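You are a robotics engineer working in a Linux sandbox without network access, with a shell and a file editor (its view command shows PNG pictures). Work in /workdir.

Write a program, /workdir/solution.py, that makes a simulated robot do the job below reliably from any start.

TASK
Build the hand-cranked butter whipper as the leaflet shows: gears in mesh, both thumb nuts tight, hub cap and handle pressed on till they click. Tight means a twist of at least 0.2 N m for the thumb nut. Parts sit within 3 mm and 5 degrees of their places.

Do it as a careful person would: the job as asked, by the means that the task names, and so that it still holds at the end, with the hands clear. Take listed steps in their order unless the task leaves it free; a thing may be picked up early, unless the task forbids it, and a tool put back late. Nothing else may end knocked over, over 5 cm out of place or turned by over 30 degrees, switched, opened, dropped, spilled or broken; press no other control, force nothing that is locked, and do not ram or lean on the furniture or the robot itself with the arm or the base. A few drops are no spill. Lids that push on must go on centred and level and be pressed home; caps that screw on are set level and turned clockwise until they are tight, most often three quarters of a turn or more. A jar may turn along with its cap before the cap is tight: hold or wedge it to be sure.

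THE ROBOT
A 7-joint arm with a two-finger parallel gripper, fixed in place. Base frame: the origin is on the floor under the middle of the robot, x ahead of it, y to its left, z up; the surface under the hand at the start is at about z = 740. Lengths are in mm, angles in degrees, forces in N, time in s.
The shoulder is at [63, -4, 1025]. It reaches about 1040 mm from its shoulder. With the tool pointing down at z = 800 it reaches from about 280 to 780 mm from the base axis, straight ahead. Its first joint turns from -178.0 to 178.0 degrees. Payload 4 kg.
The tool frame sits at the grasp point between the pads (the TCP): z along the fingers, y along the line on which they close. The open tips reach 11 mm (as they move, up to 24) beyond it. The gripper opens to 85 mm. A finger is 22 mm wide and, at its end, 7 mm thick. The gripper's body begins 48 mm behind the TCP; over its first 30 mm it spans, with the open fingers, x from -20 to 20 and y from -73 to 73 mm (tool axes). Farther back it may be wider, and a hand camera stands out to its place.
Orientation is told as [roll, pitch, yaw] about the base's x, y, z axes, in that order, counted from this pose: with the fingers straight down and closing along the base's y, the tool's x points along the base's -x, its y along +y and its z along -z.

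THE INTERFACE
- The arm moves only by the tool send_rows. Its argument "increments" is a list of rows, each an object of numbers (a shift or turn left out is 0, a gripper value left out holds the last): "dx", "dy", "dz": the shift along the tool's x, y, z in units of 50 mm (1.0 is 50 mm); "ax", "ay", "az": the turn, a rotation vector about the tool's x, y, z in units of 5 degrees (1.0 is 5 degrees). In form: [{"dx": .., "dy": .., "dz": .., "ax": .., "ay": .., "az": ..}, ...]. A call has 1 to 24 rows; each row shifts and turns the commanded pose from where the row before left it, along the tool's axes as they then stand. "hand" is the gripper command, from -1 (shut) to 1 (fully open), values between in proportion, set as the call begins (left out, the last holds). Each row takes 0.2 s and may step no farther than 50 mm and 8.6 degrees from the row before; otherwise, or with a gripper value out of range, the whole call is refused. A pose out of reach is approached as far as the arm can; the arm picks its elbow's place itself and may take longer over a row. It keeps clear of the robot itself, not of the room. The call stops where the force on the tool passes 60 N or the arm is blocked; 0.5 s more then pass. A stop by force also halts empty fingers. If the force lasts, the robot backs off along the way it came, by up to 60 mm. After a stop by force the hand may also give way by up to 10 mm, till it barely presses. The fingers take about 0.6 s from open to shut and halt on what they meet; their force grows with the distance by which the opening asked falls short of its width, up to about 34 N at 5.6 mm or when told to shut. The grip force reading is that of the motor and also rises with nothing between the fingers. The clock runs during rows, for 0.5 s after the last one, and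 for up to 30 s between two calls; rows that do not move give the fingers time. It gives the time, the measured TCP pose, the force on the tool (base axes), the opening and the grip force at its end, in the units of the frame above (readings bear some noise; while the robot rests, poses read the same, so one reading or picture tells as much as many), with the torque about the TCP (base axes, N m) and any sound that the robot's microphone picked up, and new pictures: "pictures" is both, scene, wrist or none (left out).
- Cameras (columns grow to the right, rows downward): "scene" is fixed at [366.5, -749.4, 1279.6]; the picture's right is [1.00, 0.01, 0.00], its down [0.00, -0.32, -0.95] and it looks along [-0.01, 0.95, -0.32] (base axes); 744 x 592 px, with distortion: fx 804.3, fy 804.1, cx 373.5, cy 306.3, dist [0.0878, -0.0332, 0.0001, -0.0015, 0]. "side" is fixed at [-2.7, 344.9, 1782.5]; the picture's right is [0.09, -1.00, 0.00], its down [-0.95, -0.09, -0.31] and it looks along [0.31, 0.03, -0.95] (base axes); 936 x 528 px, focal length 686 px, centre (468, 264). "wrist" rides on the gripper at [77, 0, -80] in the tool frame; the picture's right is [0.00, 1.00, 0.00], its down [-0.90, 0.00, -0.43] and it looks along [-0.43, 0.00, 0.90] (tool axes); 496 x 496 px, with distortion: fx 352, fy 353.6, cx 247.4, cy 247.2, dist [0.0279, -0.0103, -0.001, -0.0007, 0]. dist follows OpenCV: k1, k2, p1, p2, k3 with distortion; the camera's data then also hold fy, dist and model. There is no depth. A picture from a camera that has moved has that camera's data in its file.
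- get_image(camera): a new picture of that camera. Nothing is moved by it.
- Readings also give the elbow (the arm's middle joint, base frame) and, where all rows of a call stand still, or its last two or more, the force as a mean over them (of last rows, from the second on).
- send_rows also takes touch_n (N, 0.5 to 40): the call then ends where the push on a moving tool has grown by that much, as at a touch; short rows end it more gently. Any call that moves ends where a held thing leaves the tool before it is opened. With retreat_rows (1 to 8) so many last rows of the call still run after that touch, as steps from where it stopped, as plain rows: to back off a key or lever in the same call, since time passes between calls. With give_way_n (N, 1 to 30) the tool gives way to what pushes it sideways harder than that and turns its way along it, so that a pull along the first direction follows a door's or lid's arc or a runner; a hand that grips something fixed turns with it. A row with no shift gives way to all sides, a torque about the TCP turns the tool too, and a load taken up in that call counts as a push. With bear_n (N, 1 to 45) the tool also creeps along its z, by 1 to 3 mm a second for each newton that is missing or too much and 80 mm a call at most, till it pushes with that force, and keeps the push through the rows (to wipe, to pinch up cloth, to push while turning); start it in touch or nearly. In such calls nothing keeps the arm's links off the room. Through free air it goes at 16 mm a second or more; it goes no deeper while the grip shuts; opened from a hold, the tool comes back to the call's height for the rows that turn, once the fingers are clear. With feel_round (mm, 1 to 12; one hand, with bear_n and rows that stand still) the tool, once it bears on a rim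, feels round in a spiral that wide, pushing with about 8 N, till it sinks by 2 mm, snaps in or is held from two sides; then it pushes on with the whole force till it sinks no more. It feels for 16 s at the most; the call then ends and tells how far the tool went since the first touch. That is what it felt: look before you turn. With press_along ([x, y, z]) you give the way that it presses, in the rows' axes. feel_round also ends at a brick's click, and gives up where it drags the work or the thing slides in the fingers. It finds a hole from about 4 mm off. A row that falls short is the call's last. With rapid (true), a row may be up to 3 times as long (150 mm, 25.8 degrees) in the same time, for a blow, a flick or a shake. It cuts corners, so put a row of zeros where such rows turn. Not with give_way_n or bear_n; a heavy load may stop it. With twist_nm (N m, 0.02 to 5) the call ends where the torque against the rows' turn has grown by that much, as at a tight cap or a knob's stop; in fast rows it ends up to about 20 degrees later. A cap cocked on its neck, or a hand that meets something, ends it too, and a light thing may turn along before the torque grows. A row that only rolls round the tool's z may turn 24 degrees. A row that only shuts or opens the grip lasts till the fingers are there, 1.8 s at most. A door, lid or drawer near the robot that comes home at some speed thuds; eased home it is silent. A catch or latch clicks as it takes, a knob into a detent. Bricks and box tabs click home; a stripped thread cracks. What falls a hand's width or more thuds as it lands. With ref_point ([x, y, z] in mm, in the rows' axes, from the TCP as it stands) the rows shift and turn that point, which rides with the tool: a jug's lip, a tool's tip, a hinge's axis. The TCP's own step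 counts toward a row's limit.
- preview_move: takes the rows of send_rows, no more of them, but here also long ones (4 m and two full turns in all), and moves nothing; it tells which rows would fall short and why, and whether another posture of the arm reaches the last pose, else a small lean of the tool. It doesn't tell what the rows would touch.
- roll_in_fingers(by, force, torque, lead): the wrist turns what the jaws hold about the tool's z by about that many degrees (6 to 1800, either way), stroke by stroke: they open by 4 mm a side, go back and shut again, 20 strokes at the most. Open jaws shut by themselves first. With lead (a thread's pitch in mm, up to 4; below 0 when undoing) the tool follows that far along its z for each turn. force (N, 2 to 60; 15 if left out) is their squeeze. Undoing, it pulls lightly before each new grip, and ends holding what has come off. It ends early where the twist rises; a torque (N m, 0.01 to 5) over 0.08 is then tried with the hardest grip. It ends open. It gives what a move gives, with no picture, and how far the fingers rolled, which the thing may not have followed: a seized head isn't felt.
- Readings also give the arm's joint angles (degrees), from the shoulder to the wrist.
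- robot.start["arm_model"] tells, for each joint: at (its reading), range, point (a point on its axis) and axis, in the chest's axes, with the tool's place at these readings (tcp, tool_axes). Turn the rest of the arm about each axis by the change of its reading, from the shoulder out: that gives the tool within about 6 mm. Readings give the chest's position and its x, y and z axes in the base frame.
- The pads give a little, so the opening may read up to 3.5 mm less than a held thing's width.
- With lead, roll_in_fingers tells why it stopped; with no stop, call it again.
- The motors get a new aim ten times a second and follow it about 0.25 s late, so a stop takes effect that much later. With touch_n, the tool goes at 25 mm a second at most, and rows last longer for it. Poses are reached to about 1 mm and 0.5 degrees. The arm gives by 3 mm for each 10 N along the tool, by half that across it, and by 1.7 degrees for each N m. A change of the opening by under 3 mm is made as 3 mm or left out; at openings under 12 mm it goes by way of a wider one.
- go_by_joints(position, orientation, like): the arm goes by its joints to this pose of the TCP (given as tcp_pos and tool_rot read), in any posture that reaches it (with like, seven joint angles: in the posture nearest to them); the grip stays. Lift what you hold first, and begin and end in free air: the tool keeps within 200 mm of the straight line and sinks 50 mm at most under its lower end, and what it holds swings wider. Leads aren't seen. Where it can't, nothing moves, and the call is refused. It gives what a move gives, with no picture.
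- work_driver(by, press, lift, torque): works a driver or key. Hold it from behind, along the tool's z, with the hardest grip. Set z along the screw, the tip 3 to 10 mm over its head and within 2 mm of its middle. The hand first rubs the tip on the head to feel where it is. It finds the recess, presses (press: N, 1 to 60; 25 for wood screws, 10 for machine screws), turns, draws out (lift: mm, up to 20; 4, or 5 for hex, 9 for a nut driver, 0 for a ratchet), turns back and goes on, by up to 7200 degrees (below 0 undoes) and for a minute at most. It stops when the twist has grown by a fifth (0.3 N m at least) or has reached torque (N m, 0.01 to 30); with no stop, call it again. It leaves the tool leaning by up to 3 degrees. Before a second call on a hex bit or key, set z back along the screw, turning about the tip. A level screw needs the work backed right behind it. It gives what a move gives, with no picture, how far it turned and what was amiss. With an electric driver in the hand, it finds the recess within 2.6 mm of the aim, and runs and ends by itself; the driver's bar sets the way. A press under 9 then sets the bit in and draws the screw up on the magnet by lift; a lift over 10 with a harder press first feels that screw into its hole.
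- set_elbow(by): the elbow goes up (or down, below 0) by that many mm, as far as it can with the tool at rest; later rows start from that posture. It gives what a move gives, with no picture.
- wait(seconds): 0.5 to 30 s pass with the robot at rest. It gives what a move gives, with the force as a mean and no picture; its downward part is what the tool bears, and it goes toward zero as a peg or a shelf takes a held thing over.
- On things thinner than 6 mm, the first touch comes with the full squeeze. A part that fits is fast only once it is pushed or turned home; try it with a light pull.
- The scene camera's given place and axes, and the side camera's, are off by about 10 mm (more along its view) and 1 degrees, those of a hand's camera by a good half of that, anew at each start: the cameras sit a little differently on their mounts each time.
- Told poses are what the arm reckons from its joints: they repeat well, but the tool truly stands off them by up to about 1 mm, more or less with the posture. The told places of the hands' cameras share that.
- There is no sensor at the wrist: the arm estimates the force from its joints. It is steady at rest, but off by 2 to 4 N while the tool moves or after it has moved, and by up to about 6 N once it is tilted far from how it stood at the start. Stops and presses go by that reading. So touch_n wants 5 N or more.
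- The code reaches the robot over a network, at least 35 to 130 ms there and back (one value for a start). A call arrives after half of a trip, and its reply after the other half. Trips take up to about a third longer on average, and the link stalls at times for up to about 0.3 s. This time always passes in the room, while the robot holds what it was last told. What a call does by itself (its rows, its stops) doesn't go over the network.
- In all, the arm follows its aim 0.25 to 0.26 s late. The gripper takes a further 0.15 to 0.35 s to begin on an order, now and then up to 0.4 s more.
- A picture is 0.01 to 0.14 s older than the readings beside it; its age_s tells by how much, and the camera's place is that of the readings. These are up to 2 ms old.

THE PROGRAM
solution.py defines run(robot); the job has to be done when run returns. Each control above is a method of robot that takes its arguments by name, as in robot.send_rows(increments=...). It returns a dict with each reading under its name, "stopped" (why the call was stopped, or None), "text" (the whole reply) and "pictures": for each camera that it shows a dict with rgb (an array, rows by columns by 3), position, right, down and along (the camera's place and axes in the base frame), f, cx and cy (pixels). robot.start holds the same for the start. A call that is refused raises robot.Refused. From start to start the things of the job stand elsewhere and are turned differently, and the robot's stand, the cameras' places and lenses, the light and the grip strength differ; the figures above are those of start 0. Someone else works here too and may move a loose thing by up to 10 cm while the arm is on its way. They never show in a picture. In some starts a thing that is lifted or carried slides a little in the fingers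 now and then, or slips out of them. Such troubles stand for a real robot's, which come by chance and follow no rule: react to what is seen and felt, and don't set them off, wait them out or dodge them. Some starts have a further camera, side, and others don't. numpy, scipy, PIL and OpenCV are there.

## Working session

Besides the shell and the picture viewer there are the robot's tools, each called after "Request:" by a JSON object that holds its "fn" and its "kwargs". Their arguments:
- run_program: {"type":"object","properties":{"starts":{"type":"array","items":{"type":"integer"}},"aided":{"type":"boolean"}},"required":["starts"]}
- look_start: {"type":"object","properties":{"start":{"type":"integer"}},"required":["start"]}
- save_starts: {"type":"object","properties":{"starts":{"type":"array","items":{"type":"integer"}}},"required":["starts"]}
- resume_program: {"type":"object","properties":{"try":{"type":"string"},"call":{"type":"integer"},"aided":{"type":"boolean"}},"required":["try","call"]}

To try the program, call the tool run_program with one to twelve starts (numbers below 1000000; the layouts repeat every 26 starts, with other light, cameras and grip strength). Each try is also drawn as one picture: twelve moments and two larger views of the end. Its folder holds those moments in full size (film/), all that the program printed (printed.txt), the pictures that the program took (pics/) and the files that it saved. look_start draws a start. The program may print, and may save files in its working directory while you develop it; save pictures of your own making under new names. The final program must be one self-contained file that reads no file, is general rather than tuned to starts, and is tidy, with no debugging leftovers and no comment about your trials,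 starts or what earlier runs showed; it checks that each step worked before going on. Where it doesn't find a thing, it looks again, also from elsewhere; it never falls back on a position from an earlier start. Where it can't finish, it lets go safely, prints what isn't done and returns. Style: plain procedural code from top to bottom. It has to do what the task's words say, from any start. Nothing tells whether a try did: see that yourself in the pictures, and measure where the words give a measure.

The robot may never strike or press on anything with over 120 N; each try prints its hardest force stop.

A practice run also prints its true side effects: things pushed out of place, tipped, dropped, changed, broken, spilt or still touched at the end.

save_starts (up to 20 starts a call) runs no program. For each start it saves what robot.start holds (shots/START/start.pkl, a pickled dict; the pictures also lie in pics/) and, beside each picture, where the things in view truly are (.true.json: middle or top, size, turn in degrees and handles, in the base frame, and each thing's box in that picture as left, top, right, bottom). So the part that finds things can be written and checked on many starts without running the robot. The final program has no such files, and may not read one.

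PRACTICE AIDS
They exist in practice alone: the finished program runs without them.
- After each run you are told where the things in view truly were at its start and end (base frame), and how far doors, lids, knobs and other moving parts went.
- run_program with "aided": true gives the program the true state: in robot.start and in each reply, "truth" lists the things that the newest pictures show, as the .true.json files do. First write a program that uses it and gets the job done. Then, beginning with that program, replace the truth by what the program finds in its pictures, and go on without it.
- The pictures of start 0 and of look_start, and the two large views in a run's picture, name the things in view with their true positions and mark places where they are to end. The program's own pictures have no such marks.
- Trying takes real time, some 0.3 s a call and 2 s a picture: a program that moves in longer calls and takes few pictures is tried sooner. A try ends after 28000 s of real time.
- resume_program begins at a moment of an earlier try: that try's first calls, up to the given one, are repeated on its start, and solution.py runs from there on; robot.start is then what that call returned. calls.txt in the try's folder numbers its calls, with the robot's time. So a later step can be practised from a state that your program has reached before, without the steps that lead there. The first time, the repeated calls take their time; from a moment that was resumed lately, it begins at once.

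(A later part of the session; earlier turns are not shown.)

```bash
cd /workdir && cat src/30_vision.py; cat src/40_finding.py
```

```text
# ---------------------------------------------------------------- fitting shapes to pictures

def tool_of(reply):
    pose = np.eye(4)
    pose[:3, :3] = Rotation.from_euler('xyz', reply['tool_rot'], degrees=True).as_matrix()
    return at(*reply['tcp_pos']) @ pose @ DOWN


def view_of(reply, camera='wrist'):
    """A picture freed of distortion, with the told poses of the camera and the tool."""
    shot = reply['pictures'][camera]
    lens = np.array([[shot['f'], 0, shot['cx']], [0, shot.get('fy', shot['f']), shot['cy']], [0, 0, 1]])
    rgb = cv2.undistort(np.asarray(shot['rgb'], np.float32), lens, np.array(shot.get('dist', np.zeros(5)), float))
    told = at(*shot['position'])
    u, _, v = np.linalg.svd(np.column_stack([shot['right'], shot['down'], shot['along']]))
    told[:3, :3] = u @ v
    return SimpleNamespace(rgb=cv2.GaussianBlur(rgb, (0, 0), 0.6), lens=lens, told=told, tool=tool_of(reply),
                           gap=reply['finger_gap'])


def camera_of(view):
    return view.told @ S.mount


def project(view, points):
    """Pixels of points given in the camera's frame."""
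    return points[..., :2] / np.maximum(points[..., 2:], 1.0) * view.lens.diagonal()[:2] + view.lens[:2, 2]


def fingertip(gap):
    """How far the fingertips reach beyond the TCP."""
    return np.sqrt(57.49 ** 2 - (gap / 2 - 5.7) ** 2) - 33


def finger_boxes(gap):
    """Boxes (low and high corner, tool frame) round the finger on the +y side."""
    y, z = gap / 2, fingertip(gap)
    return np.array([[[-11, y, z - 38], [10, y + 7, z]], [[-8, y + 6, z - 45], [8, y + 13, z - 10]],
                     [[-14, y + 2, z - 60], [13, y + 22, z - 37]], [[-20, y + 2, -90], [20, y + 40, z - 54]],
                     [[-20, -1, -90], [20, 40, -48]]])


def behind_fingers(view, points, margin=1.0):
    """Which of the points (base frame) the fingers hide from the camera."""
    to_tool = inv(view.tool)
    eye = apply(to_tool, camera_of(view)[:3, 3])
    rays = apply(to_tool, points) - eye + 1e-6
    hidden = np.zeros(len(points), bool)
    for box in finger_boxes(view.gap) + [[-margin] * 3, [margin] * 3]:
        for side in (1, -1):
            ends = (box[:, None] * [1, side, 1] - eye) / rays
            enter, leave = ends.min(0).max(1), ends.max(0).min(1)
            hidden |= (enter < leave) & (enter < 1)
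    return hidden


def behind_solid(form, points, eye):
    """Which of the points the solid hides from the eye, all in the solid's frame."""
    ways = unit(eye - points) + 1e-6
    ends = (np.array([form.low, form.low + form.solid.shape])[:, None] - points) / ways
    enter, leave = np.maximum(ends.min(0).max(1), 0.5), ends.max(0).min(1)
    hidden = enter < leave
    if hidden.any():
        steps = enter[hidden, None] + np.arange(0, (leave - enter)[hidden].max(), 1.3)
        cells = points[hidden, None] + steps[..., None] * ways[hidden, None] - form.low
        cells = np.clip(cells.astype(int), 0, np.array(form.solid.shape) - 1)
        hidden[hidden] = form.solid[cells[..., 0], cells[..., 1], cells[..., 2]].any(1)
    return hidden


def contour(form, eye):
    """The shape's edge rows, with the outlines that its round flanks show to the eye."""
    centres, axes, radii, slopes = form.flanks[:, :3], form.flanks[:, 3:6], form.flanks[:, 6:7], form.flanks[:, 7:]
    height = ((eye - centres) * axes).sum(1, keepdims=True)
    across = eye - centres - height * axes
    cos = (radii + slopes * height) / np.maximum(norm(across, axis=1, keepdims=True), 1e-6)
    rows = [form.edges]
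    for side in (1, -1):
        outs = cos * unit(across) + side * np.sqrt(np.maximum(1 - cos ** 2, 0)) * np.cross(axes, unit(across))
        row = np.column_stack([centres + radii * outs, unit(axes + slopes * outs), outs, np.full(len(cos), 0.7)])
        rows.append(row[np.abs(cos[:, 0]) < 0.97])
    return np.vstack(rows)


def visible_edges(view, form, pose, others=()):
    """The edge rows of a shape that the view shows; others are (shape, pose) of things that may hide them."""
    camera = camera_of(view)
    eye = apply(inv(pose), camera[:3, 3])
    rows = contour(form, eye)
    rows = rows[::max(1, int(norm(eye) / 150), len(rows) // 700)]
    local = apply(inv(camera) @ pose, rows[:, :3])
    pixels = project(view, local)
    rows = rows[(local[:, 2] > 20) & (pixels > 8).all(1) & (pixels < np.array(view.rgb.shape[1::-1]) - 9).all(1)]
    if form.solid is None:
        return rows
    rows = rows[~behind_solid(form, rows[:, :3] + 0.9 * rows[:, 6:9], eye)]
    rows = rows[~behind_fingers(view, apply(pose, rows[:, :3]))]
    for other, place in others:
        starts = apply(inv(place) @ pose, rows[:, :3] + 0.9 * rows[:, 6:9])
        rows = rows[~behind_solid(other, starts, apply(inv(place), camera[:3, 3]))]
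    return rows


def nearest_edges(view, pixels, normals, span):
    """For each pixel, the distance along its normal to the likeliest edge, and that edge's strength (0 to 1)."""
    offsets = np.arange(-span - 1.5, span + 1.6, 0.5)
    line = pixels[:, None] + offsets[:, None] * normals[:, None]
    sideways = (normals[:, ::-1] * [1, -1])[:, None]
    colour = sum(cv2.remap(view.rgb, np.float32(line + k * sideways), None, cv2.INTER_LINEAR,
                           borderMode=cv2.BORDER_REPLICATE) for k in (-1, 0, 1)) / 3
    slope = norm(colour[:, 2:] - colour[:, :-2], axis=2)
    before, middle, after = slope[:, :-2], slope[:, 1:-1], slope[:, 2:]
    strength = np.tanh(np.maximum(middle - 2.5, 0) / (colour[:, 2:-2].mean(2) + 30) / 0.1)
    strength *= (middle >= before) & (middle > after)
    offsets = offsets[2:-2] + 0.25 * (after - before) / np.maximum(2 * middle - before - after, 1e-6)
    merit = strength * middle ** 0.25 * np.exp(-0.5 * (offsets / (0.8 * span)) ** 2)
    best = np.arange(len(pixels)), merit.argmax(1)
    return np.clip(offsets[best], -span - 1, span + 1), strength[best]


def match_edges(view, rows, seen_as, span):
    """Compares edge rows, posed in the camera's frame by seen_as, with the picture."""
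    pixels = project(view, apply(seen_as, rows[:, :3]))
    ways = project(view, apply(seen_as, rows[:, :3] + 0.5 * rows[:, 3:6])) - pixels
    normals = unit(ways)[:, ::-1] * [1, -1]
    lengths = norm(ways, axis=1)
    offsets, strength = nearest_edges(view, pixels, normals, span)
    return pixels, normals, offsets, strength, rows[:, 9] * np.minimum(lengths / np.median(lengths), 1)


def adjust(sights, seen_as, spreads, spans):
    """Finds the values for which edges lie best on their pictures, kept near zero by their spreads.

    sights(values) lists (view, edge rows); seen_as(values) lists their poses in the camera's frame. Returns the
    values and the share of the edges that the pictures bear out.
    """
    spreads = np.array(spreads, float)
    values, free, share = np.zeros(len(spreads)), np.flatnonzero(spreads), 0.0
    for step, span in enumerate(spans):
        if step % 3 == 0:
            edges = sights(values)
        moved = [seen_as(values + 0.01 * np.eye(len(values))[k]) for k in free]
        slopes, gaps, weights, fulls = [], [], [], []
        for k, ((view, rows), pose) in enumerate(zip(edges, seen_as(values))):
            if len(rows) > 3:
                pixels, normals, offsets, strength, weight = match_edges(view, rows, pose, span)
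                shifted = np.array([project(view, apply(m[k], rows[:, :3])) for m in moved]).reshape(-1, len(rows), 2)
                slopes.append(((shifted - pixels) * normals).sum(2).T / 0.01)
                gaps.append(offsets)
                weights.append(weight * strength)
                fulls.append(weight)
        if not gaps:
            return values, 0.0
        slopes, gaps, weights, fulls = [np.concatenate(a) for a in (slopes, gaps, weights, fulls)]
        change, scale, prior = np.zeros(len(free)), 0.25 + 0.25 * span, spreads[free] ** -2.0
        for _ in range(4):
            trust = weights / (1 + ((gaps - slopes @ change) / scale) ** 2) / (2.5 * scale) ** 2
            change = np.linalg.solve(slopes.T * trust @ slopes + np.diag(prior),
                                     slopes.T * trust @ gaps - prior * values[free])
        values[free] += change
        share = weights @ np.exp(-0.5 * ((gaps - slopes @ change) / 0.8) ** 2) / max(fulls.sum(), 15)
    return values, share


FINE = (3, 2, 2, 1.5, 1.5)
COARSE = (7, 5, 4) + FINE


def fit(name, pose, views, spreads, others=(), spans=FINE, pivot=None):
    """Refines a part's pose; spreads tell how far it may shift and turn in the pivot's frame (upright at its origin)."""
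    pivot = at(*pose[:3, 3]) if pivot is None else pivot
    rest = inv(pivot) @ pose
    if name in KINDS and not KINDS[name].period and tilt_of(pose) < 45:
        spreads = [*spreads[:5], 0]
    eyes = [inv(camera_of(view)) @ pivot for view in views]
    values, share = adjust(lambda v: [(w, visible_edges(w, SHAPES[name], pivot @ nudge(v) @ rest, others)) for w in views],
                           lambda v: [eye @ nudge(v) @ rest for eye in eyes], spreads, spans)
    return pivot @ nudge(values) @ rest, share


def best_of(fits):
    return max(fits, key=lambda fitted: fitted[1])


def agreement(name, pose, views, others=()):
    """The share of a part's edges that the views bear out, with the part at that pose."""
    return fit(name, pose, views, [0.01, 0.01, 0, 0, 0, 0], others, (2,))[1]


# ---------------------------------------------------------------- finding things on the table

MAP_CORNER, MAP_SIZE, CELL = np.array([-250.0, -440.0]), (640, 736), 2.0
LEVELS = np.array([0, 3, 6, 10, 13, 18, 23, 26, 30, 35, 40, 45, 52, 60, 70, 80, 90, 100, 110])


def from_above(view, image, z):
    """Redraws an image of the view as a map of the level z."""
    to_camera = inv(camera_of(view)) @ at(*MAP_CORNER, z)
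    warp = view.lens @ (to_camera[:3, [0, 1, 3]] * [CELL, CELL, 1])
    return cv2.warpPerspective(np.float32(image), warp, MAP_SIZE, flags=cv2.INTER_LINEAR | cv2.WARP_INVERSE_MAP)


def map_cells():
    return np.dstack(np.meshgrid(np.arange(MAP_SIZE[0]), np.arange(MAP_SIZE[1]))) * CELL + MAP_CORNER


def clear_pixels(view):
    """1 where the fingers and the picture's border leave the view free."""
    height, width = view.rgb.shape[:2]
    pixels = np.dstack(np.meshgrid(np.arange(1.5, width, 4), np.arange(1.5, height, 4), 1.0))
    points = apply(camera_of(view), 300 * pixels.reshape(-1, 3) @ inv(view.lens).T)
    clear = np.uint8(~behind_fingers(view, points, 4 if S.calibrated else 9)).reshape(pixels.shape[:2])
    clear = cv2.erode(clear, np.ones((5, 5)), borderValue=0)
    return np.float32(cv2.resize(clear, (width, height), interpolation=cv2.INTER_NEAREST))


def tone(rgb):
    """Brightness, redness and yellowness on a log scale."""
    return np.log(np.float32(rgb) + 4) @ np.float32([[1 / 3, 1, 0.5], [1 / 3, -1, 0.5], [1 / 3, 0, -1]])


def spot_base(views):
    """A rough pose of the base, the largest green patch on the table, or None."""
    green, seen = 0, 0
    for view in views:
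        clear = clear_pixels(view)
        green += from_above(view, clear * (tone(view.rgb)[..., 1] < -0.22), TABLE + 13)
        seen += from_above(view, clear, TABLE + 13)
    patches = cv2.morphologyEx(np.uint8(green > 0.3 * seen + 0.3), cv2.MORPH_OPEN, np.ones((5, 5)))
    outlines = cv2.findContours(patches, cv2.RETR_EXTERNAL, cv2.CHAIN_APPROX_NONE)[0]
    outline = max(outlines, key=cv2.contourArea, default=None)
    if outline is None or cv2.contourArea(outline) * CELL ** 2 < 12000:
        return None
    middle, (width, length), angle = cv2.minAreaRect(outline)
    return at(*np.array(middle) * CELL + MAP_CORNER, TABLE, angle + 90 * (length > width))


def fit_mount(views, base, spreads=(3, 3, 3, 0.4, 0.4, 0.4, 3, 3, 0, 2), spans=COARSE):
    """Corrects the camera's mount together with the base's pose, and returns the latter."""
    values, _ = adjust(lambda v: [(w, visible_edges(w, SHAPES['base'], base @ at(*v[6:]))) for w in views],
                       lambda v: [inv(camera_of(w) @ nudge(v)) @ base @ at(*v[6:]) for w in views], spreads, spans)
    S.mount = S.mount @ nudge(values)
    return base @ at(*values[6:])


def tones_at(view, points):
    pixels = np.int32(project(view, apply(inv(camera_of(view)), points)) + 0.5)
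    shown = (pixels > 4).all(1) & (pixels < np.array(view.rgb.shape[1::-1]) - 5).all(1)
    shown &= ~behind_fingers(view, points, 3)
    return tone(view.rgb[pixels[shown, 1], pixels[shown, 0]])


def table_tone(views, base):
    """The table's tone: that of most of the surface round the base."""
    spots = np.column_stack([ring(np.linspace(110, 200, 400), np.arange(400) * 137.5), np.zeros(400)])
    return np.median(np.vstack([tones_at(view, apply(base, spots)) for view in views]), axis=0)


def has_tone(name, tones):
    low, high = KINDS[name].tones + S.table_tone
    return ((tones > low) & (tones < high)).all(-1)


def coloured_like(name, pose, views):
    """Whether the visible skin of a thing at that pose has the thing's colour, and the leaflet its print."""
    form = SHAPES[name]
    points, tones = form.skin[::len(form.skin) // 300 + 1], []
    for view in views:
        eye = apply(inv(pose), camera_of(view)[:3, 3])
        shown = points if form.solid is None else points[~behind_solid(form, points + 1.2 * unit(eye - points), eye)]
        tones.append(tones_at(view, apply(pose, shown)))
    tones = np.vstack(tones)
    if len(tones) < 20 or name == 'leaflet' and np.median(np.abs(np.diff(tones[:, 0]))) < 0.05:
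        return False
    overexposed = tones[:, 0] > np.log(250)
    return (has_tone(name, tones) | overexposed).mean() > 0.35


def layers_of(view):
    """For each pixel: its edge (a vector at twice the gradient's angle), that it counts, and whether it is bare table."""
    light = np.log(view.rgb + 20)
    right, down = camera_of(view)[0, :2] + 1j * camera_of(view)[1, :2]
    edge = ((cv2.Sobel(light, -1, 1, 0) * right + cv2.Sobel(light, -1, 0, 1) * down) ** 2).sum(2) / 64
    edge = edge / (np.abs(edge) + 0.06 ** 2)
    off = tone(cv2.GaussianBlur(view.rgb, (0, 0), 1.2)) - S.table_tone
    bare = (np.abs(off[..., 0] + 0.1) < 0.65) & (np.abs(off[..., 1]) < 0.15) & (np.abs(off[..., 2]) < 0.27)
    bare = cv2.morphologyEx(np.uint8(bare), cv2.MORPH_OPEN, np.ones((7, 7)))
    return np.float32(np.dstack([edge.real, edge.imag, np.ones_like(bare), bare]) * view.clear[..., None])


def level_maps(views):
    """Maps of each level: the edges on which the views agree, how many see it, and how many see bare table behind."""
    for view in views:
        view.clear = clear_pixels(view)
    layers = [cv2.GaussianBlur(layers_of(view), (0, 0), 0.9) for view in views]
    maps = SimpleNamespace(edges=[], seen=[], bare=[])
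    for z in LEVELS:
        total = sum(from_above(view, layer, TABLE + z) for view, layer in zip(views, layers))
        maps.edges.append(total[..., :2] / np.maximum(total[..., 2:3], 1.3))
        maps.seen.append(np.float16(total[..., 2]))
        maps.bare.append(np.float16(total[..., 3]))
    maps.tones = sum(from_above(view, tone(view.rgb) * view.clear[..., None], TABLE + LEVELS[3]) for view in views)
    maps.tones /= np.maximum(maps.seen[3], 0.01)[..., None]
    return maps


def table_in(maps):
    """The map's cells that belong to the table."""
    bare = cv2.morphologyEx(np.uint8(maps.bare[0] > 0.75 * maps.seen[0] + 0.45), cv2.MORPH_OPEN, np.ones((13, 13)))
    outlines = cv2.findContours(bare, cv2.RETR_EXTERNAL, cv2.CHAIN_APPROX_NONE)[0]
    if not outlines:
        raise Missing('the table is nowhere to be seen')
    table = cv2.fillConvexPoly(np.zeros_like(bare), cv2.convexHull(max(outlines, key=cv2.contourArea)), 1)
    return cv2.erode(table, np.ones((9, 9))) > 0


def candidates(name, stance, maps, area):
    """The poses at which a part, lying as in stance, agrees best with the maps' edges and tones, with scores.

    Small parts are only sought in the area.
    """
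    form = SHAPES.get(name + ' blur', SHAPES[name])
    eye = apply(inv(stance), np.array([0, 0, 3000.0]))
    rows = contour(form, eye)
    if form.solid is not None:
        rows = rows[~behind_solid(form, rows[:, :3] + 0.9 * rows[:, 6:9], eye)]
    points, ways = apply(stance, rows[:, :3]), rows[:, 3:6] @ stance[:2, :3].T
    keep = np.flatnonzero((points[:, 2] < LEVELS[-1]) & (norm(ways, axis=1) > 0.4))
    keep = keep[np.linspace(0, len(keep) - 1, 70).astype(int)]
    spots, levels = points[keep, :2] @ [1, 1j], np.abs(points[keep, 2:] - LEVELS).argmin(1)
    normals = -(unit(ways[keep]) @ [1, 1j]) ** 2 * rows[keep, 9] / rows[keep, 9].sum()
    size = np.abs(spots).max()
    coarse = 1 if size < 40 else 2 if size < 120 else 4
    cell, pad = CELL * coarse, int(size / CELL / coarse) + 2
    width, height = MAP_SIZE[0] // coarse, MAP_SIZE[1] // coarse
    edges = {(k, c): np.pad(cv2.resize(maps.edges[k][..., c], (width, height), interpolation=cv2.INTER_AREA), pad)
             for k in set(levels) for c in (0, 1)}
    best, best_yaw = np.zeros((2, height, width), np.float32)
    period = 360 if tilt_of(stance) > 45 else 0 if KINDS[name].teeth else KINDS[name].period
    for yaw in np.arange(0, period or 1, np.degrees(cell / size)):
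        spin, score = np.exp(1j * np.radians(yaw)), np.zeros_like(best)
        for spot, level, normal in zip(spots * spin / cell + pad + pad * 1j, levels, normals * spin ** 2):
            window = np.s_[round(spot.imag):round(spot.imag) + height, round(spot.real):round(spot.real) + width]
            cv2.scaleAdd(edges[level, 0][window], normal.real, score, score)
            cv2.scaleAdd(edges[level, 1][window], normal.imag, score, score)
        best_yaw[score > best] = yaw
        best = np.maximum(best, score)
    if name == 'crank' and tilt_of(stance) < 45:  # its steel is much like the table, but its hole shows dark
        light = maps.tones[..., 0]
        dark = np.clip(cv2.GaussianBlur(light, (0, 0), 5) - cv2.GaussianBlur(light, (0, 0), 1.5), 0, 0.5)
        hubs = (map_cells() - MAP_CORNER) @ [1, 1j] + stance[0, 3] * np.exp(1j * np.radians(best_yaw))
        best += cv2.remap(dark, np.float32(hubs.real / CELL), np.float32(hubs.imag / CELL), cv2.INTER_LINEAR)
    elif size < 40 and name != 'beater':
        toned = np.float32(has_tone(name, maps.tones))
        best += cv2.GaussianBlur(toned, (0, 0), size / cell / 2) - cv2.GaussianBlur(toned, (0, 0), size / cell * 1.5)
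    if size < 40:
        best *= cv2.erode(np.uint8(area), np.ones((5, 5)))
    poses = []
    for _ in range(10 if size < 60 else 4):
        _, score, _, (u, v) = cv2.minMaxLoc(best)
        x, y = (np.array([u, v]) + 0.5) * cell + MAP_CORNER - CELL / 2
        poses.append((at(x, y, TABLE, best_yaw[v, u]) @ stance, score))
        cv2.circle(best, (u, v), int(max(14, size / 2) / cell), 0, -1)
    return poses


def height_of(name):
    return SHAPES[name].skin[:, 2].max() + 0.5


def settle(name, pose, views, reach=4, others=()):
    """Fits a loose part that lies within about reach mm of the pose, trying the turns at which it looks alike."""
    may_lean = KINDS[name].period and (len(KINDS[name].stances) > 1 or tilt_of(pose) > 45)
    spreads = [reach, reach, 3, 3, 3, 4] if may_lean else [reach, reach, 0.4, 0, 0, 4]
    scale = max(view.lens[0, 0] / norm((camera_of(view) - pose)[:3, 3]) for view in views)
    spans = np.geomspace(max(4, reach * scale), 2.5, 4)
    if KINDS[name].teeth and scale < 1.6:
        pose, spans = fit(name + ' blur', pose, views, spreads, others, spans)[0], (3, 2.5, 2)
    options = [pose @ turn(z=a) for a in KINDS[name].turns]
    if not KINDS[name].period and abs(pose[2, 2]) < 0.7:
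        options = [spun(pose, a, pose @ at(z=height_of(name) / 2)) for a in range(0, 360, 45)]
    pose = best_of(fit(name, option, views, spreads, others, spans) for option in options)[0]
    if name + ' detail' in SHAPES:
        pose = max([pose @ turn(z=a) for a in np.arange(0, KINDS[name].period - 1, 360 / (KINDS[name].teeth or 2))],
                   key=lambda option: max(0.12, agreement(name + ' detail', option, views, others)))
    return fit(name, pose, views, spreads, others)


def footprint(name, pose, margin=0):
    """The map's cells under a thing."""
    spots = (apply(pose, SHAPES[name].skin[::7])[:, :2] - MAP_CORNER) / CELL
    cells = np.zeros(MAP_SIZE[::-1], np.uint8)
    cv2.fillConvexPoly(cells, np.int32(hull(spots) + 0.5), 1)
    return cv2.dilate(cells, np.ones((1 + 2 * int(margin / CELL),) * 2)) > 0


def overlapping(name, pose, thing):
    cells, others = footprint(name, pose), footprint(thing.name, thing.pose)
    return (cells & others).sum() > 0.4 * min(cells.sum(), others.sum())


def still_there(thing, views):
    fixed = thing.built or thing.name == 'leaflet'
    return fixed or agreement(thing.name, thing.pose, views) > 0.5 * KINDS[thing.name].least


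def vacant_table():
    """The cells of the free table on which no known thing stands."""
    return S.free_table & ~np.any([footprint(thing.name, thing.pose, 6) for thing in S.things], axis=0)


def has_tumbled(name, pose):
    return name in TUMBLES and tilt_of(pose) > 45


def doubt(name, pose):
    """What speaks against a find: that it was tried in vain, or has tumbled, above all where nothing could lie."""
    amount = 0.1 * sum(norm((pose - spot)[:3, 3]) < 8 for spot in S.tried_in_vain)
    if has_tumbled(name, pose):
        sunk = apply(pose, SHAPES[name].skin)[:, 2].min() < TABLE - 5
        amount += 1 if sunk or S.free_table[footprint(name, pose)].mean() < 0.8 else 0.05
    return amount


def find_things(names, views, maps, area, strictness=1.0, tumbled=False):
    """Adds the things of these names that the views show to S.things, and returns the names that are left."""
    offers, names = [], list(names)
    for name in sorted(set(names)):
        for stance in [*KINDS[name].stances, *(tumbled_stances(name) if tumbled else ())]:
            for pose, score in candidates(name, stance, maps, area):
                showing = [view for view in views if len(tones_at(view, apply(pose, SHAPES[name].skin[::200])))]
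                if showing and coloured_like(name, pose, showing):
                    pose, share = settle(name, pose, showing)
                    share -= doubt(name, pose)
                    if share > strictness * KINDS[name].least:
                        merit = score - 1 - apart(pose, S.base.pose) / 2000 if name == 'leaflet' else share
                        offers.append((merit, name, pose))
    for _, name, pose in sorted(offers, key=lambda offer: -offer[0]):
        rivals = [thing for thing in S.things if overlapping(name, pose, thing)]
        if name in names and not any(still_there(thing, views) for thing in rivals):
            for thing in rivals:
                thing.lost = True
            names.remove(name)
            S.things.append(SimpleNamespace(name=name, pose=pose, built=False, lost=False))
    return names


def map_the_rest(maps):
    """Fills whatever else stands on the table with points, and notes where the table is open to view and free."""
    standing = S.table & (maps.seen[0] > 1.5) & (maps.bare[0] < 0.6)
    for thing in S.things:
        standing &= ~footprint(thing.name, thing.pose, 10)
    standing = cv2.dilate(cv2.morphologyEx(np.uint8(standing), cv2.MORPH_OPEN, np.ones((6, 6))), np.ones((9, 9))) > 0
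    cells, points = map_cells(), [[0, 0, 0]]
    for z, bare in zip(LEVELS, maps.bare):
        spots = cells[::2, ::2][(standing & (bare < 0.6))[::2, ::2]]
        points.append(np.column_stack([spots, np.full(len(spots), TABLE + z)]))
    S.foreign = cKDTree(np.vstack(points))
    S.open_table = S.table & ~(standing & (maps.bare[np.searchsorted(LEVELS, 52)] < 0.6))
    edges = np.max([norm(level, axis=2) for level in maps.edges[:8]], axis=0)
    free = (maps.bare[0] > 0.5 * maps.seen[0] + 0.7) & (cv2.dilate(edges, np.ones((5, 5))) < 0.4)
    for thing in S.things:
        free |= footprint(thing.name, thing.pose, 20)
    for thing in S.things:
        if thing.name in ('lid', 'bar', 'leaflet'):  # the lid and the bar leave a rest behind
            free &= ~footprint(thing.name, thing.pose, 10)
    S.free_table = cv2.morphologyEx(np.uint8(free & S.table & ~standing), cv2.MORPH_OPEN, np.ones((19, 19))) > 0
```

```bash
cd /workdir && cat src/50_motion.py src/60_planning.py src/70_survey.py
```

```text
# ---------------------------------------------------------------- moving the arm

LEAST_STRETCH, FULL_STRETCH = 275.0, 730.0  # from the shoulder to the wrist
TRAVEL_HEIGHT = TABLE + 200  # of the empty hand's lowest point
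TRAVEL_RADIUS = 590.0


def arm_for(tool):
    """The arm's stretch, and the wrist's twist, bend and roll for a tool pose, with the elbow up."""
    wrist = tool[:3, 3] - HAND_LENGTH * tool[:3, 2] - SHOULDER
    stretch, out = norm(wrist), unit(wrist)
    cos = np.clip((FOREARM ** 2 + stretch ** 2 - UPPER_ARM ** 2) / (2 * FOREARM * stretch), -1, 1)
    forearm = cos * out - np.sqrt(1 - cos ** 2) * unit([0, 0, 1] - out[2] * out)
    side = unit(np.array([-out[1], out[0], 0]))
    x, y, z = forearm @ tool[:3, :3]
    twist = np.degrees(np.arctan2(side @ tool[:3, 2], np.cross(side, forearm) @ tool[:3, 2]))
    roll = np.degrees(np.arctan2(y, x))
    if abs(twist) > 60:  # the wrist bends sideways or backwards, and its first and last joints share the roll
        roll = wrap(roll - twist)
    return SimpleNamespace(stretch=stretch, twist=twist, bend=np.degrees(np.arccos(min(z, 1))), roll=roll)


def within_reach(tool):
    """The pose, drawn in towards the robot or pushed out as far as the arm needs."""
    outwards = polar(azimuth(tool), 0, 0)[:3, 0]
    for _ in range(150):
        arm = arm_for(tool)
        if LEAST_STRETCH <= arm.stretch <= FULL_STRETCH and arm.bend < 113:
            break
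        tool = at(*outwards * (2 if arm.stretch < LEAST_STRETCH else -2)) @ tool
    return tool


def lean_and_yaw(tool):
    """Splits the tool's orientation into a lean (rotation vector) and a yaw that follows the wrist's roll."""
    axis = np.cross([0, 0, -1], tool[:3, 2])
    lean = unit(axis) * np.degrees(np.arctan2(norm(axis), -tool[2, 2]))
    about = azimuth(tool) + arm_for(tool).roll - 180
    return np.r_[lean, about + wrap(yaw_of(turn(*-lean) @ tool @ DOWN) - about)]


def line(start, end, step=45.0, angle=7.5):
    """Tool poses from start to end, at most step mm and angle degrees apart."""
    first, last, shift = lean_and_yaw(start), lean_and_yaw(end), end[:3, 3] - start[:3, 3]
    turning = norm(last[:3] - first[:3]) + abs(last[3] - first[3])
    count = int(np.ceil(max(norm(shift) / step, turning / angle, 1)))
    poses = []
    for share in np.arange(1, count + 1) / count:
        now = first + share * (last - first)
        poses.append(at(*start[:3, 3] + share * shift) @ turn(*now[:3]) @ turn(z=now[3]) @ DOWN)
    return poses


def rows_for(poses):
    rows = []
    for start, end in zip([S.aim] + poses, poses):
        change = inv(start) @ end
        rows.append(dict(zip(('dx', 'dy', 'dz', 'ax', 'ay', 'az'), np.r_[change[:3, 3] / 50, rotvec(change) / 5].tolist())))
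    return rows


def note(reply):
    S.reply, S.tool = reply, tool_of(reply)
    S.heard += str(reply.get('heard', ''))


def send(poses, gap=None, pictures='none', **guards):
    """Moves through the poses. Returns False where one of the guards stopped the move."""
    if gap is not None:
        guards['hand'] = float(np.clip(gap / 42.5 - 1, -1, 1))
    for first in range(0, len(poses), 24):
        batch = poses[first:first + 24]
        wanted = pictures if first + 24 >= len(poses) else 'none'
        note(S.robot.send_rows(increments=rows_for(batch), pictures=wanted, **guards))
        S.aim, stopped = batch[-1], S.reply['stopped']
        missed = norm((S.aim - S.tool)[:3, 3])
        if stopped and "row's line" in stopped:
            S.aim = at_level(S.aim, S.tool)
        elif stopped or 'out of reach' in S.reply['text']:
            S.aim = S.tool
        if S.held and abs(S.reply['finger_gap'] - S.held.gap) > 2.5 and gap is None:
            S.held.lost, S.held = True, None
            raise Trouble('it slipped out of the fingers')
        if stopped and ('touch_n' in guards or 'twist_nm' in guards):
            return False
        if stopped or 'out of reach' in S.reply['text'] and missed > 8:
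            S.shunned.append(poses[-1])
            raise Trouble(stopped or 'a pose was out of reach')
    return True


def set_gap(gap):
    send([S.aim], gap)


def look(poses=(), gap=None):
    """Moves through the poses in free air and takes a picture."""
    poses = list(poses) or [S.aim]
    send(poses + poses[-1:], gap, 'wrist')
    view = view_of(S.reply)
    S.camera_places.append(inv(view.tool) @ view.told)
    place = np.mean(S.camera_places, axis=0)
    place[:3, :3] = Rotation.from_matrix(place[:3, :3]).as_matrix()
    S.tool = view.tool = view.told @ inv(place)  # the camera's pose is told more finely than the TCP's
    miss = inv(S.aim) @ S.tool
    S.aim = S.aim @ nudge(0.25 * np.r_[miss[:3, 3], rotvec(miss)])  # most of a miss is scatter, the rest is drift
    return view


def overhead(tool):
    """The pose above this one at which the hand clears all that stands on the table."""
    return raised(tool, max(0.0, TRAVEL_HEIGHT - apply(tool, hand_points(40))[:, 2].min()))


def unbent(tool):
    """The pose, set upright if the wrist bends sideways or backwards, which it must undo before it swings round."""
    return at(*tool[:3, 3], lean_and_yaw(tool)[3]) @ DOWN if abs(arm_for(tool).twist) > 60 else tool


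def route(goal):
    """Poses that lead up, round the robot and down to the goal."""
    ends = [overhead(unbent(S.aim)), overhead(unbent(goal))]
    if apart(*ends) > 150:
        ends[1:1] = [polar(azimuth(end), min(0, TRAVEL_RADIUS - radius(end)), 0) @ inv(polar(azimuth(end), 0, 0)) @ end
                     for end in ends]
    poses = [S.aim]
    for corner in [overhead(S.aim), *ends, overhead(goal), goal]:
        if not np.allclose(corner, poses[-1], atol=1e-3):
            poses += line(poses[-1], corner)
    return [within_reach(pose) for pose in poses[1:]]


def cells_of(points):
    columns, rows = np.clip(np.int32((points[:, :2] - MAP_CORNER) / CELL + 0.5), 0, np.array(MAP_SIZE) - 1).T
    return rows, columns


def skyline():
    """A map of the heights at which the hand and its load pass safely over what stands on the table."""
    foreign = S.foreign.data + np.outer(S.foreign.data[:, 2] >= TABLE + LEVELS[-1], [0, 0, 75]) + [0, 0, 10]
    points = np.vstack([foreign] + [apply(t.pose, SHAPES[t.name].skin) for t in S.things if t is not S.held])
    tops = np.full(MAP_SIZE[::-1], TABLE + 15, np.float32)
    np.maximum.at(tops, cells_of(points), points[:, 2])
    return cv2.dilate(tops, cv2.getStructuringElement(cv2.MORPH_ELLIPSE, (21, 21))) + 12


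def cleared(tool, points, tops):
    """The pose, raised until the points that ride with the tool are above the skyline."""
    for _ in range(50):
        tool = within_reach(tool)
        placed = apply(tool, points)
        if (placed[:, 2] >= tops[cells_of(placed)]).all():
            break
        tool = raised(tool, 5)
    return tool


def carrying(goal):
    """Poses that carry the held part gently to the goal, no higher than the things on the way ask for."""
    points = np.vstack([hand_points(S.held.gap), apply(S.held.grip, SHAPES[S.held.name].skin[::20])])
    tops = skyline()
    poses = line(S.aim, cleared(S.aim, points, tops), 25)
    for corner in (unbent(S.aim), unbent(goal), goal):
        for pose in line(poses[-1], at_level(corner, poses[-1]), 25, 7):
            pose = cleared(at_level(pose, poses[-1]), points, tops)
            if pose[2, 3] > poses[-1][2, 3] + 6:
                poses += line(poses[-1], at_level(poses[-1], pose), 25)
            poses += line(poses[-1], pose, 30)
    return [within_reach(pose) for pose in poses + line(poses[-1], goal, 25)]


# ---------------------------------------------------------------- choosing a grasp

def box_points(low, high, spacing):
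    """Points on the faces of a box."""
    sides = [np.linspace(a, b, int((b - a) / spacing) + 2) for a, b in zip(low, high)]
    points = np.stack(np.meshgrid(*sides), -1).reshape(-1, 3)
    return points[((points == low) | (points == high)).any(1)]


def hand_points(gap):
    """Points on the hand's surface, in the tool's frame. The fingertips may come close to what lies below them."""
    boxes = finger_boxes(gap)[:4]
    boxes[0, 1] += 1, 0, -1.5
    finger = np.vstack([box_points(*box, spacing) for box, spacing in zip(boxes, (3, 4, 5, 7))])
    body = [box_points(*box, 8) for box in (([-30, -40, -95], [30, 40, -48]), ([38, -25, -128], [105, 25, -73]),
                                            ([-60, -25, -130], [-30, 25, -82]), ([35, -48, -168], [83, 48, -126]))]
    wrist = [np.column_stack([ring(42.0, np.arange(0, 360, 15)), np.full(24, z)]) for z in range(-300, -85, 12)]
    return np.vstack([finger, finger * [1, -1, 1]] + body + wrist)


ANY_YAW = np.arange(0, 360, 15)
ASTRIDE_A_GAP = np.arange(15, 360, 30)  # each pad meets two teeth of twelve
LEANS = (0, 8, -8, 16, -16, 24, -24, 32, 40)
STEEP_LEANS = (-55, -45, -30, -22, -15, 0, 15, 25, 35, 45, 55)
ABOVE_PART = 45.0


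def hold(width, spots, yaws=ANY_YAW, leans=LEANS):
    """How a part is held: its width there, and upright frames at the fingertips' depth, closing along their y."""
    return SimpleNamespace(width=width, frames=[spot @ turn(z=yaw) for spot in spots for yaw in yaws], leans=leans)


HOLDS = {
    'bowl': hold(3, [turn(z=yaw) @ at(0, 44.8, 48) for yaw in ANY_YAW], (0, 180)),
    'beater': hold(10.2, [at(z=52)]),
    'lid': hold(7.8, [at(RED_X, 0, 21)]),
    'pinion': hold(26.9, [at(z=2)], ASTRIDE_A_GAP),
    'blue gear': hold(26.9, [at(z=12.5)], ASTRIDE_A_GAP),
    'red gear': hold(18, [at(z=20)]),
    'sleeve': hold(17, [at(z=11)]),
    'bar': hold(28, [at(x, 0, z) for x in (0, -12) for z in (-1, 0.8)], (0, 180), LEANS[:7]),
    'nut': hold(27, [at(z=2.5)]),
    'crank': hold(28, [at(z=1.5)], (0, 180)),
    'cap': hold(20, [at(z=2)]),
    'handle': hold(26, [at(z=17)]),
}

# Where a part that is not upright may be pinched; these frames lie midway between the pads.
PINCHES = {
    'beater': hold(10.2, [at(z=58)], ANY_YAW[:12]),
    'lid': hold(26, [at(-POST_X, 0, 3), at(POST_X, 0, 3)], [0]),
    'pinion': hold(26.9, [at(z=5)], ASTRIDE_A_GAP[:6]),
    'blue gear': hold(50.6, [at(z=5)], ANY_YAW[:12]),
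    'red gear': hold(58.6, [at(z=5)], ANY_YAW[:12]),
    'sleeve': hold(17, [at(z=16)], ANY_YAW[:12]),
    'nut': hold(27, [at(z=8)], ANY_YAW[:12]),
    'crank': hold(71.5, [at(22.75, 0, 5)], [90]),
    'cap': hold(20, [at(z=6)], ANY_YAW[:12]),
    'handle': hold(26, [at(z=22.5)], ANY_YAW[:12]),
}


def hold_lying(thing):
    """How a part is held that is not upright: from above, across those of its pinches that lie most nearly level."""
    pinch, spots = PINCHES[thing.name], []
    slopes = [abs(np.degrees(np.arcsin((thing.pose @ frame)[2, 1]))) for frame in pinch.frames]
    for frame, slope in zip(pinch.frames, slopes):
        if slope < min(slopes) + 16:
            across = thing.pose @ frame
            depth = min(11, across[2, 3] - TABLE - 2 - slope / 2) + 24 - fingertip(pinch.width)
            spots.append(frame @ turn(y=np.degrees(np.arctan2(across[2, 0], across[2, 2]))) @ at(z=-depth))
    return hold(pinch.width, spots, (0, 180), STEEP_LEANS)


def tool_at(frame, lean):
    """The tool's pose with its fingertips at the frame, leaning about the line on which they close."""
    corner_drop = 7 * abs(np.sin(np.radians(lean)))
    deeper = np.sign(lean) * 5 * (abs(lean) > 40)  # or only the pads' corners would hold
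    return frame @ at(-deeper, 0, corner_drop) @ DOWN @ turn(y=lean) @ at(np.clip(lean / 2, -4, 4), 0, -24.2)


def strain(tool, rise):
    """The cost of a pose for the arm, which must also be able to rise from it."""
    arm, risen, lean = arm_for(tool), arm_for(raised(tool, rise)), 180 - tilt_of(tool)
    forward, sideways = ring(arm.bend, abs(arm.twist))[0]
    awkward = [lean / 12, arm.roll / 50, max(0, risen.stretch - 690, 330 - arm.stretch) / 12,
               max(0, risen.bend - 95, 20 - arm.bend) / 6, np.clip(0.2 * sideways - forward, 0, sideways) / 4]
    failures = sum(apart(tool, other) < 30 and norm((tool - other)[:3, :3]) < 0.6 for other in S.shunned)
    beyond = [risen.stretch - FULL_STRETCH, LEAST_STRETCH - arm.stretch, risen.bend - 112, lean - 80,
              abs(arm.roll) - (150 if abs(arm.twist) > 50 else 170)]
    return np.square(awkward).sum() + 80 * failures + sum(300 + 20 * excess for excess in beyond if excess > 0)


def crowding(obstacles, tool, hand):
    """The cost of the hand's nearness to the table, to known things and to foreign ones."""
    points, cost = apply(tool, hand), 0.0
    for tree, limit in ((obstacles, np.inf), (S.foreign, 120)):
        gaps = np.minimum(tree.query(points, distance_upper_bound=14)[0], points[:, 2] - TABLE)
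        nearest = np.maximum(np.sort(gaps)[:8], 0)
        cost = max(cost, min(limit, 10 * np.exp(-nearest / 2).sum() + 200 * (nearest[0] < 1.3)))
    return cost


def obstacles_of(things):
    return cKDTree(np.vstack([apply(thing.pose, SHAPES[thing.name].skin) for thing in things]))


def open_gap(width):
    return max(width + 12, 22)


def loose_gap(width):
    return max(width + 6, 16)


def turnovers(name, frame):
    """Poses on the free spot in which a part, held at the frame, is turned towards upright; each with a cost."""
    skin, options = SHAPES[name].skin, []
    tipping = np.degrees(np.arctan2(skin[:, 1].max(), skin[:, 2].mean()))
    for angle in (-120, -105, -90, 0, 90, 105, 120):
        stance = resting(name, turn(y=angle) @ inv(frame))
        cost = tilt_of(stance) if tilt_of(stance) < tipping - 8 else 150 + 3 * abs(tilt_of(stance) - 90)
        options += [(at(*S.free_spot, TABLE + height, yaw) @ stance, cost + 2 * height)
                    for yaw in range(0, 360, 30) for height in (0, 6, 12)]
    return options


def choose_grasp(thing, seats, rise, hovering=False):
    """The best way to take a thing and bring it to one of the seats, each a (pose, cost), or else to turn it over."""
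    how = hold_lying(thing) if tilt_of(thing.pose) > 45 else HOLDS[thing.name]
    overhangs = [SimpleNamespace(name=thing.name, pose=raised(thing.pose, -depth)) for depth in (8, 16, 24)]
    here, there = obstacles_of(S.things + overhangs), obstacles_of([t for t in S.things if t is not thing])
    opened, loosened = hand_points(open_gap(how.width)), hand_points(loose_gap(how.width))
    options = []
    for frame in how.frames:
        for lean in how.leans:
            grasp = tool_at(frame, lean)
            tool = thing.pose @ grasp
            detour = hovering * min(12, (apart(tool, S.aim) + norm(rotvec(inv(S.aim) @ tool))) / 4)
            options.append((strain(tool, ABOVE_PART) + detour, frame, grasp))
    best, known = SimpleNamespace(cost=np.inf), {}
    for cost, frame, grasp in sorted(options, key=lambda option: option[0]):
        if cost >= best.cost:
            break
        cost += crowding(here, thing.pose @ grasp, opened)
        ends = [(cost + extra + strain(seat @ grasp, rise), seat)
                for seat, extra in seats or turnovers(thing.name, frame) if cost + extra < best.cost]
        for total, seat in sorted(ends, key=lambda end: end[0]):
            if total < best.cost:
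                key = (np.round(seat @ grasp, 2) + 0.0).tobytes()
                if key not in known:
                    known[key] = crowding(there, seat @ grasp, loosened)
                if total + known[key] < best.cost:
                    best = SimpleNamespace(cost=total + known[key], thing=thing, frame=frame, grasp=grasp, seat=seat,
                                           width=how.width, seats=seats, rise=rise)
    return best


# ---------------------------------------------------------------- looking over the table

def vantage(angle, distance, z=1085.0, lean=25.0, yaw=180.0):
    """A tool pose for looking; at a lean of 25 degrees the camera looks straight down."""
    return polar(angle, distance, z) @ turn(z=yaw) @ DOWN @ turn(y=lean)


def look_from(vantages):
    return [look(route(pose), 85) for pose in vantages]


def sweep(shift=0):
    """Pictures of the whole table within reach: an outer row and an inner one."""
    outer = [vantage(angle - shift, 585, 1085 + 4 * shift) for angle in np.linspace(-24, 81, 8)]
    inner = [vantage(angle - shift, 420, 1050 + 4 * shift) for angle in np.linspace(-15, 80, 6)]
    return look_from(inner[::-1] + outer)


def take_normal_posture():
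    joints = S.reply['joint angles']
    if abs(joints[2]) > 35 or abs(joints[4]) > 60 or min(joints[3], joints[5]) < 0:
        angle = float(np.clip(azimuth(S.tool), 0, 70))
        goal = vantage(angle, 560, 1085)
        orientation = Rotation.from_matrix((goal @ DOWN)[:3, :3]).as_euler('xyz', degrees=True)
        if S.aim[2, 3] < 1010:
            send(upwards(1030 - S.aim[2, 3]))
        with suppress(S.robot.Refused):
            note(S.robot.go_by_joints(position=goal[:3, 3].tolist(), orientation=orientation.tolist(),
                                      like=[angle, 20, 0, 70, 0, 65, 0]))
            S.aim = S.tool


def calibrate(base, far_views):
    """Looks at the base with the hand turned four ways, to learn how the camera sits on it. Returns the base's pose."""
    angle, distance = azimuth(base), min(radius(base), 640)
    poses = [vantage(angle, distance, TABLE + 225, 0, 180 + roll) for roll in (-115, -40, 40, 115)]
    views = look_from(poses + [vantage(angle, distance - 30, TABLE + 230)])
    base = spot_base(views)
    if base is not None:
        base = fit_mount(views, base, [6, 6, 6, 0.6, 0.6, 0.6, 8, 8, 0, 4], (16, 12, 10, 8, 6, 5))
        for used in (views, views + far_views, views + far_views):
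            base = fit_mount(used, base)
        share = min(agreement('base', base, [view]) for view in views)
        dbg('calibration', share, S.mount[:3, 3], rotvec(S.mount))
        if share > 0.35:
            return base
    S.mount = np.eye(4)
    return None


def survey_table():
    """Calibrates the camera, and finds the parts and what stands near them."""
    missing = [step.name for step in STEPS] + ['leaflet']
    views = []
    for shift in (0, 7, -7):
        views = views[-14:] + sweep(shift)
        if not S.calibrated:
            rough = spot_base(views[-14:])
            pose = None if rough is None else calibrate(rough, views[-14:])
            if pose is None:
                views = []
                continue
            S.base, S.calibrated = SimpleNamespace(name='base', pose=pose, built=True, lost=False), True
            S.things, S.table_tone = [S.base], table_tone(views, pose)
        maps = level_maps(views)
        S.table = table_in(maps)
        missing = find_things(missing, views, maps, S.table)
        map_the_rest(maps)
        dbg('survey, missing', missing)
        if set(missing) <= {'leaflet'}:
            return
    if not S.calibrated:
        raise Missing('the base is nowhere to be seen')


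def search(name, stray=None):
    """Looks for a part: about the place of the stray one, then all over the table. Lists what it finds."""
    known, S.things = S.things, [thing for thing in S.things if thing is not stray]
    near = stray.pose if stray else S.base.pose
    angle, distance = np.clip(azimuth(near), -20, 72), np.clip(radius(near) - 40, 400, 585)
    close = [vantage(angle + side, distance - 50 * (side == 0), 1050) for side in (-11, 0, 11)]
    views = []
    for shift, strictness in ((None, 1.0), (0, 0.95), (7, 0.8)):
        views += look_from(close) if shift is None else sweep(shift)
        maps = level_maps(views)
        area = S.open_table if shift else vacant_table() & (maps.seen[0] > 1.5)
        if not find_things([name], views, maps, area, strictness, tumbled=True):
            dbg('found again', name, S.things[-1].pose[:3, 3], 'from', near[:3, 3])
            return S.things[-1:]
    S.things = known
    return []
```

```bash
cd /workdir && cat src/80_taking.py
```

```text
# ---------------------------------------------------------------- taking a part

def screens(thing):
    """The shapes and poses of the other things that may hide part of this one."""
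    return [(SHAPES[other.name], other.pose) for other in S.things if other is not thing and other.name != 'leaflet'
            and (other is S.held or apart(other.pose, thing.pose) < 130)]


def lower(goal, force=6.0, beyond=3.0):
    """Goes straight down to the goal and a little beyond, up to a touch. Returns how far above the goal it ends."""
    above = at_level(goal, S.aim)
    send(line(S.aim, above) + line(above, raised(goal, -beyond), 4), touch_n=force)
    return S.tool[2, 3] - goal[2, 3]


def upwards(height):
    return [within_reach(pose) for pose in line(S.aim, raised(S.aim, height), 15)]


def go_up():
    height = overhead(S.aim)[2, 3] - S.aim[2, 3]
    if height > 1:
        send(upwards(height))


def loose_parts(name):
    """The parts of that name that still lie on the table, after a search for those whose place is unknown."""
    for thing in [thing for thing in S.things if thing.lost]:
        S.tried_in_vain.append(thing.pose)
        if not search(thing.name, thing):
            raise Missing(f'the {thing.name} is nowhere to be seen')
    found = [thing for thing in S.things if thing.name == name and not thing.built] or search(name)
    if not found:
        raise Missing(f'the {name} is nowhere to be seen')
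    return found


def settle_either_way_up(thing, view):
    """Fits a part that looks much the same on its head as on its foot."""
    poses = sorted([thing.pose, thing.pose @ at(z=height_of(thing.name)) @ turn(x=180)], key=tilt_of)
    on_foot, on_head = [settle(thing.name, pose, [view], 4, screens(thing)) for pose in poses]
    dbg('  way up', on_foot[1], on_head[1], agreement(thing.name + ' foot', on_head[0], [view]))
    return on_head if agreement(thing.name + ' foot', on_head[0], [view]) > 0.22 else on_foot


def confirm(thing, view):
    """Corrects a loose part's pose from a close view, or finds that it is gone."""
    expected = thing.pose
    if thing.name + ' foot' in SHAPES and abs(expected[2, 2]) > 0.7:
        pose, share = settle_either_way_up(thing, view)
    else:
        pose, share = settle(thing.name, expected, [view], 4, screens(thing))
    dbg('  confirm', thing.name, view.index, share, (pose - thing.pose)[:3, 3], wrap(yaw_of(pose) - yaw_of(thing.pose)))
    if share < 0.36 or share < 0.5 and not coloured_like(thing.name, pose, [view]):
        raise Trouble('it is no longer where it was')
    thing.pose, thing.lost = pose, False
    if abs(tilt_of(pose) - tilt_of(expected)) > 90:
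        raise Trouble('it stands the other way up')


def approach(plan):
    """Brings the open fingers over a loose part and looks at it. Returns the plan, made anew for what it shows."""
    for _ in range(3):
        above = raised(plan.thing.pose @ plan.grasp, ABOVE_PART)
        dbg(plan.thing.name, 'plan', plan.cost, above[:3, 3], 'lean', 180 - tilt_of(above), 'rolls', arm_for(above).roll, arm_for(plan.seat @ plan.grasp).roll)
        plan.thing.lost = True  # until the picture shows it
        if strain(plan.thing.pose @ plan.grasp, ABOVE_PART) > 550:
            raise Trouble('it seems to lie out of reach')
        confirm(plan.thing, look(route(above), open_gap(plan.width)))
        plan = choose_grasp(plan.thing, plan.seats, plan.rise, hovering=True)
        change = inv(above) @ raised(plan.thing.pose @ plan.grasp, ABOVE_PART)
        if norm(change[:3, 3]) < 16 and norm(rotvec(change)) < 20:
            break
    return plan


def pick_up(plan):
    """Takes and lifts a part. Returns the seat that suits the grasp."""
    plan = approach(plan)
    thing, expected = plan.thing, plan.thing.pose
    goal = expected @ plan.grasp
    send([within_reach(pose) for pose in line(S.aim, raised(goal, ABOVE_PART - 5))])
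    left = lower(goal, 7, 0)
    view = look()
    pose, share = fit(thing.name, expected, [view], [1.5, 1.5, 0.3, 0, 0, 2], screens(thing), COARSE)
    dbg('  around', view.index, 'left', left, share, (pose - expected)[:3, 3], (view.tool - goal)[:3, 3])
    if left > 2.5 or apart(pose, expected) > 2.5 or share < 0.3:
        thing.lost = share < 0.15
        raise Trouble('the fingers did not get round it')
    set_gap(0)
    if abs(S.reply['finger_gap'] - plan.width) > 2.5:
        raise Trouble('the fingers did not close on it')
    off_centre = (inv(view.tool) @ pose @ plan.frame)[1, 3]
    thing.grip, thing.frame = at(y=-off_centre) @ inv(view.tool) @ pose, plan.frame
    thing.gap, thing.home, thing.share, S.held = S.reply['finger_gap'], pose, share, thing
    check_grip(look(upwards(35)), [1, 0.7, 0.3, 0.7, 1.5, 2])
    return plan.seat


SLIDES = [at(), at(z=-3), at(z=-7), at(4), at(-4), turn(y=7), turn(y=-7)]


def check_grip(view, spreads=(0.5, 0.3, 0.3, 0.4, 0.7, 1)):
    """Measures how the held part sits in the fingers; it may have slid."""
    thing = S.held
    expected = view.tool @ thing.grip
    pivot = expected @ thing.frame @ at(z=6)
    pose, share = fit(thing.name, expected, [view], spreads, pivot=pivot)
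    if share < 0.88 * thing.share:
        guesses = [pivot @ slide @ inv(pivot) @ expected for slide in SLIDES]
        slid, better = best_of(fit(thing.name, guess, [view], [3, 0.5, 3, 1, 5, 4], (), COARSE, pivot)
                               for guess in guesses)
        dbg('  slid?', share, better, (inv(pivot) @ slid @ inv(expected) @ pivot)[:3, 3], rotvec(inv(pivot) @ slid @ inv(expected) @ pivot))
        if better > share + 0.14:
            pose, share = slid, better
    dbg('  grip', view.index, share, (inv(pivot) @ pose @ inv(expected) @ pivot)[:3, 3], rotvec(inv(pivot) @ pose @ inv(expected) @ pivot), 'gap', view.gap)
    thing.pose, thing.grip, thing.share = pose, inv(view.tool) @ pose, share


def let_go():
    """Stops pressing, opens the fingers a little and takes the hand up."""
    gap, S.held = loose_gap(S.reply['finger_gap']), None
    send([at_level(S.aim, S.tool)], gap)
    go_up()


def put_down(pose):
    """Sets the held part down on the table."""
    thing = S.held
    check_grip(look(carrying(raised(pose @ inv(thing.grip), 25))))
    lower(pose @ inv(thing.grip), beyond=5)
    thing.pose = pose
    let_go()


def find_free_spot():
    """The middle of a free stretch of the table within easy reach."""
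    free = vacant_table() & ~footprint('base', S.base.pose, 40)
    room = np.minimum(cv2.distanceTransform(np.uint8(free), cv2.DIST_L2, 5) * CELL, 100)
    out = (map_cells() - SHOULDER[:2]) @ [1, 1j]
    merit = room - np.abs(np.abs(out) - 560) / 6 - np.abs(np.angle(out, deg=True) - 30) / 4
    dbg('  free spot', map_cells().reshape(-1, 2)[merit.argmax()], room.ravel()[merit.argmax()])
    return map_cells().reshape(-1, 2)[merit.argmax()]


def stopovers(plan):
    """Poses on a free stretch of the table, each with the cost of taking the part from there to its seat."""
    name, spot = plan.thing.name, find_free_spot()
    twins = [SimpleNamespace(name=name, pose=at(*spot, TABLE, yaw) @ stance)
             for stance in KINDS[name].stances if stance is not ON_REST for yaw in range(0, 360, 30)]
    return [(twin.pose, choose_grasp(twin, plan.seats, plan.rise).cost) for twin in twins]


def turn_over(thing):
    """Lets a part that has tumbled down on a free stretch of the table, as nearly upright as the hand can."""
    S.free_spot = find_free_spot()
    plan = choose_grasp(thing, None, 25)
    dbg('  turn over', thing.name, plan.cost, tilt_of(thing.pose), '->', tilt_of(plan.seat), 'leans', 180 - tilt_of(thing.pose @ plan.grasp), 180 - tilt_of(plan.seat @ plan.grasp))
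    put_down(pick_up(plan))
    thing.lost = not search(thing.name, thing)


def fetch(name, seats, rise):
    """Takes a part so that it can go to one of the seats, setting it down on the way if no single grasp will do."""
    for _ in range(4):
        parts = [thing for thing in loose_parts(name) if not has_tumbled(name, thing.pose)]
        if parts:
            break
        turn_over(loose_parts(name)[0])
    else:
        raise Trouble('it does not stay upright')
    plan = min([choose_grasp(thing, seats, rise) for thing in parts], key=lambda plan: plan.cost)
    if plan.cost > 150:
        detour = choose_grasp(plan.thing, stopovers(plan), 25)
        dbg('  detour', plan.cost, detour.cost)
        if detour.cost < plan.cost - 30:
            put_down(pick_up(detour))
            plan = choose_grasp(plan.thing, seats, rise)
    return pick_up(plan)
```

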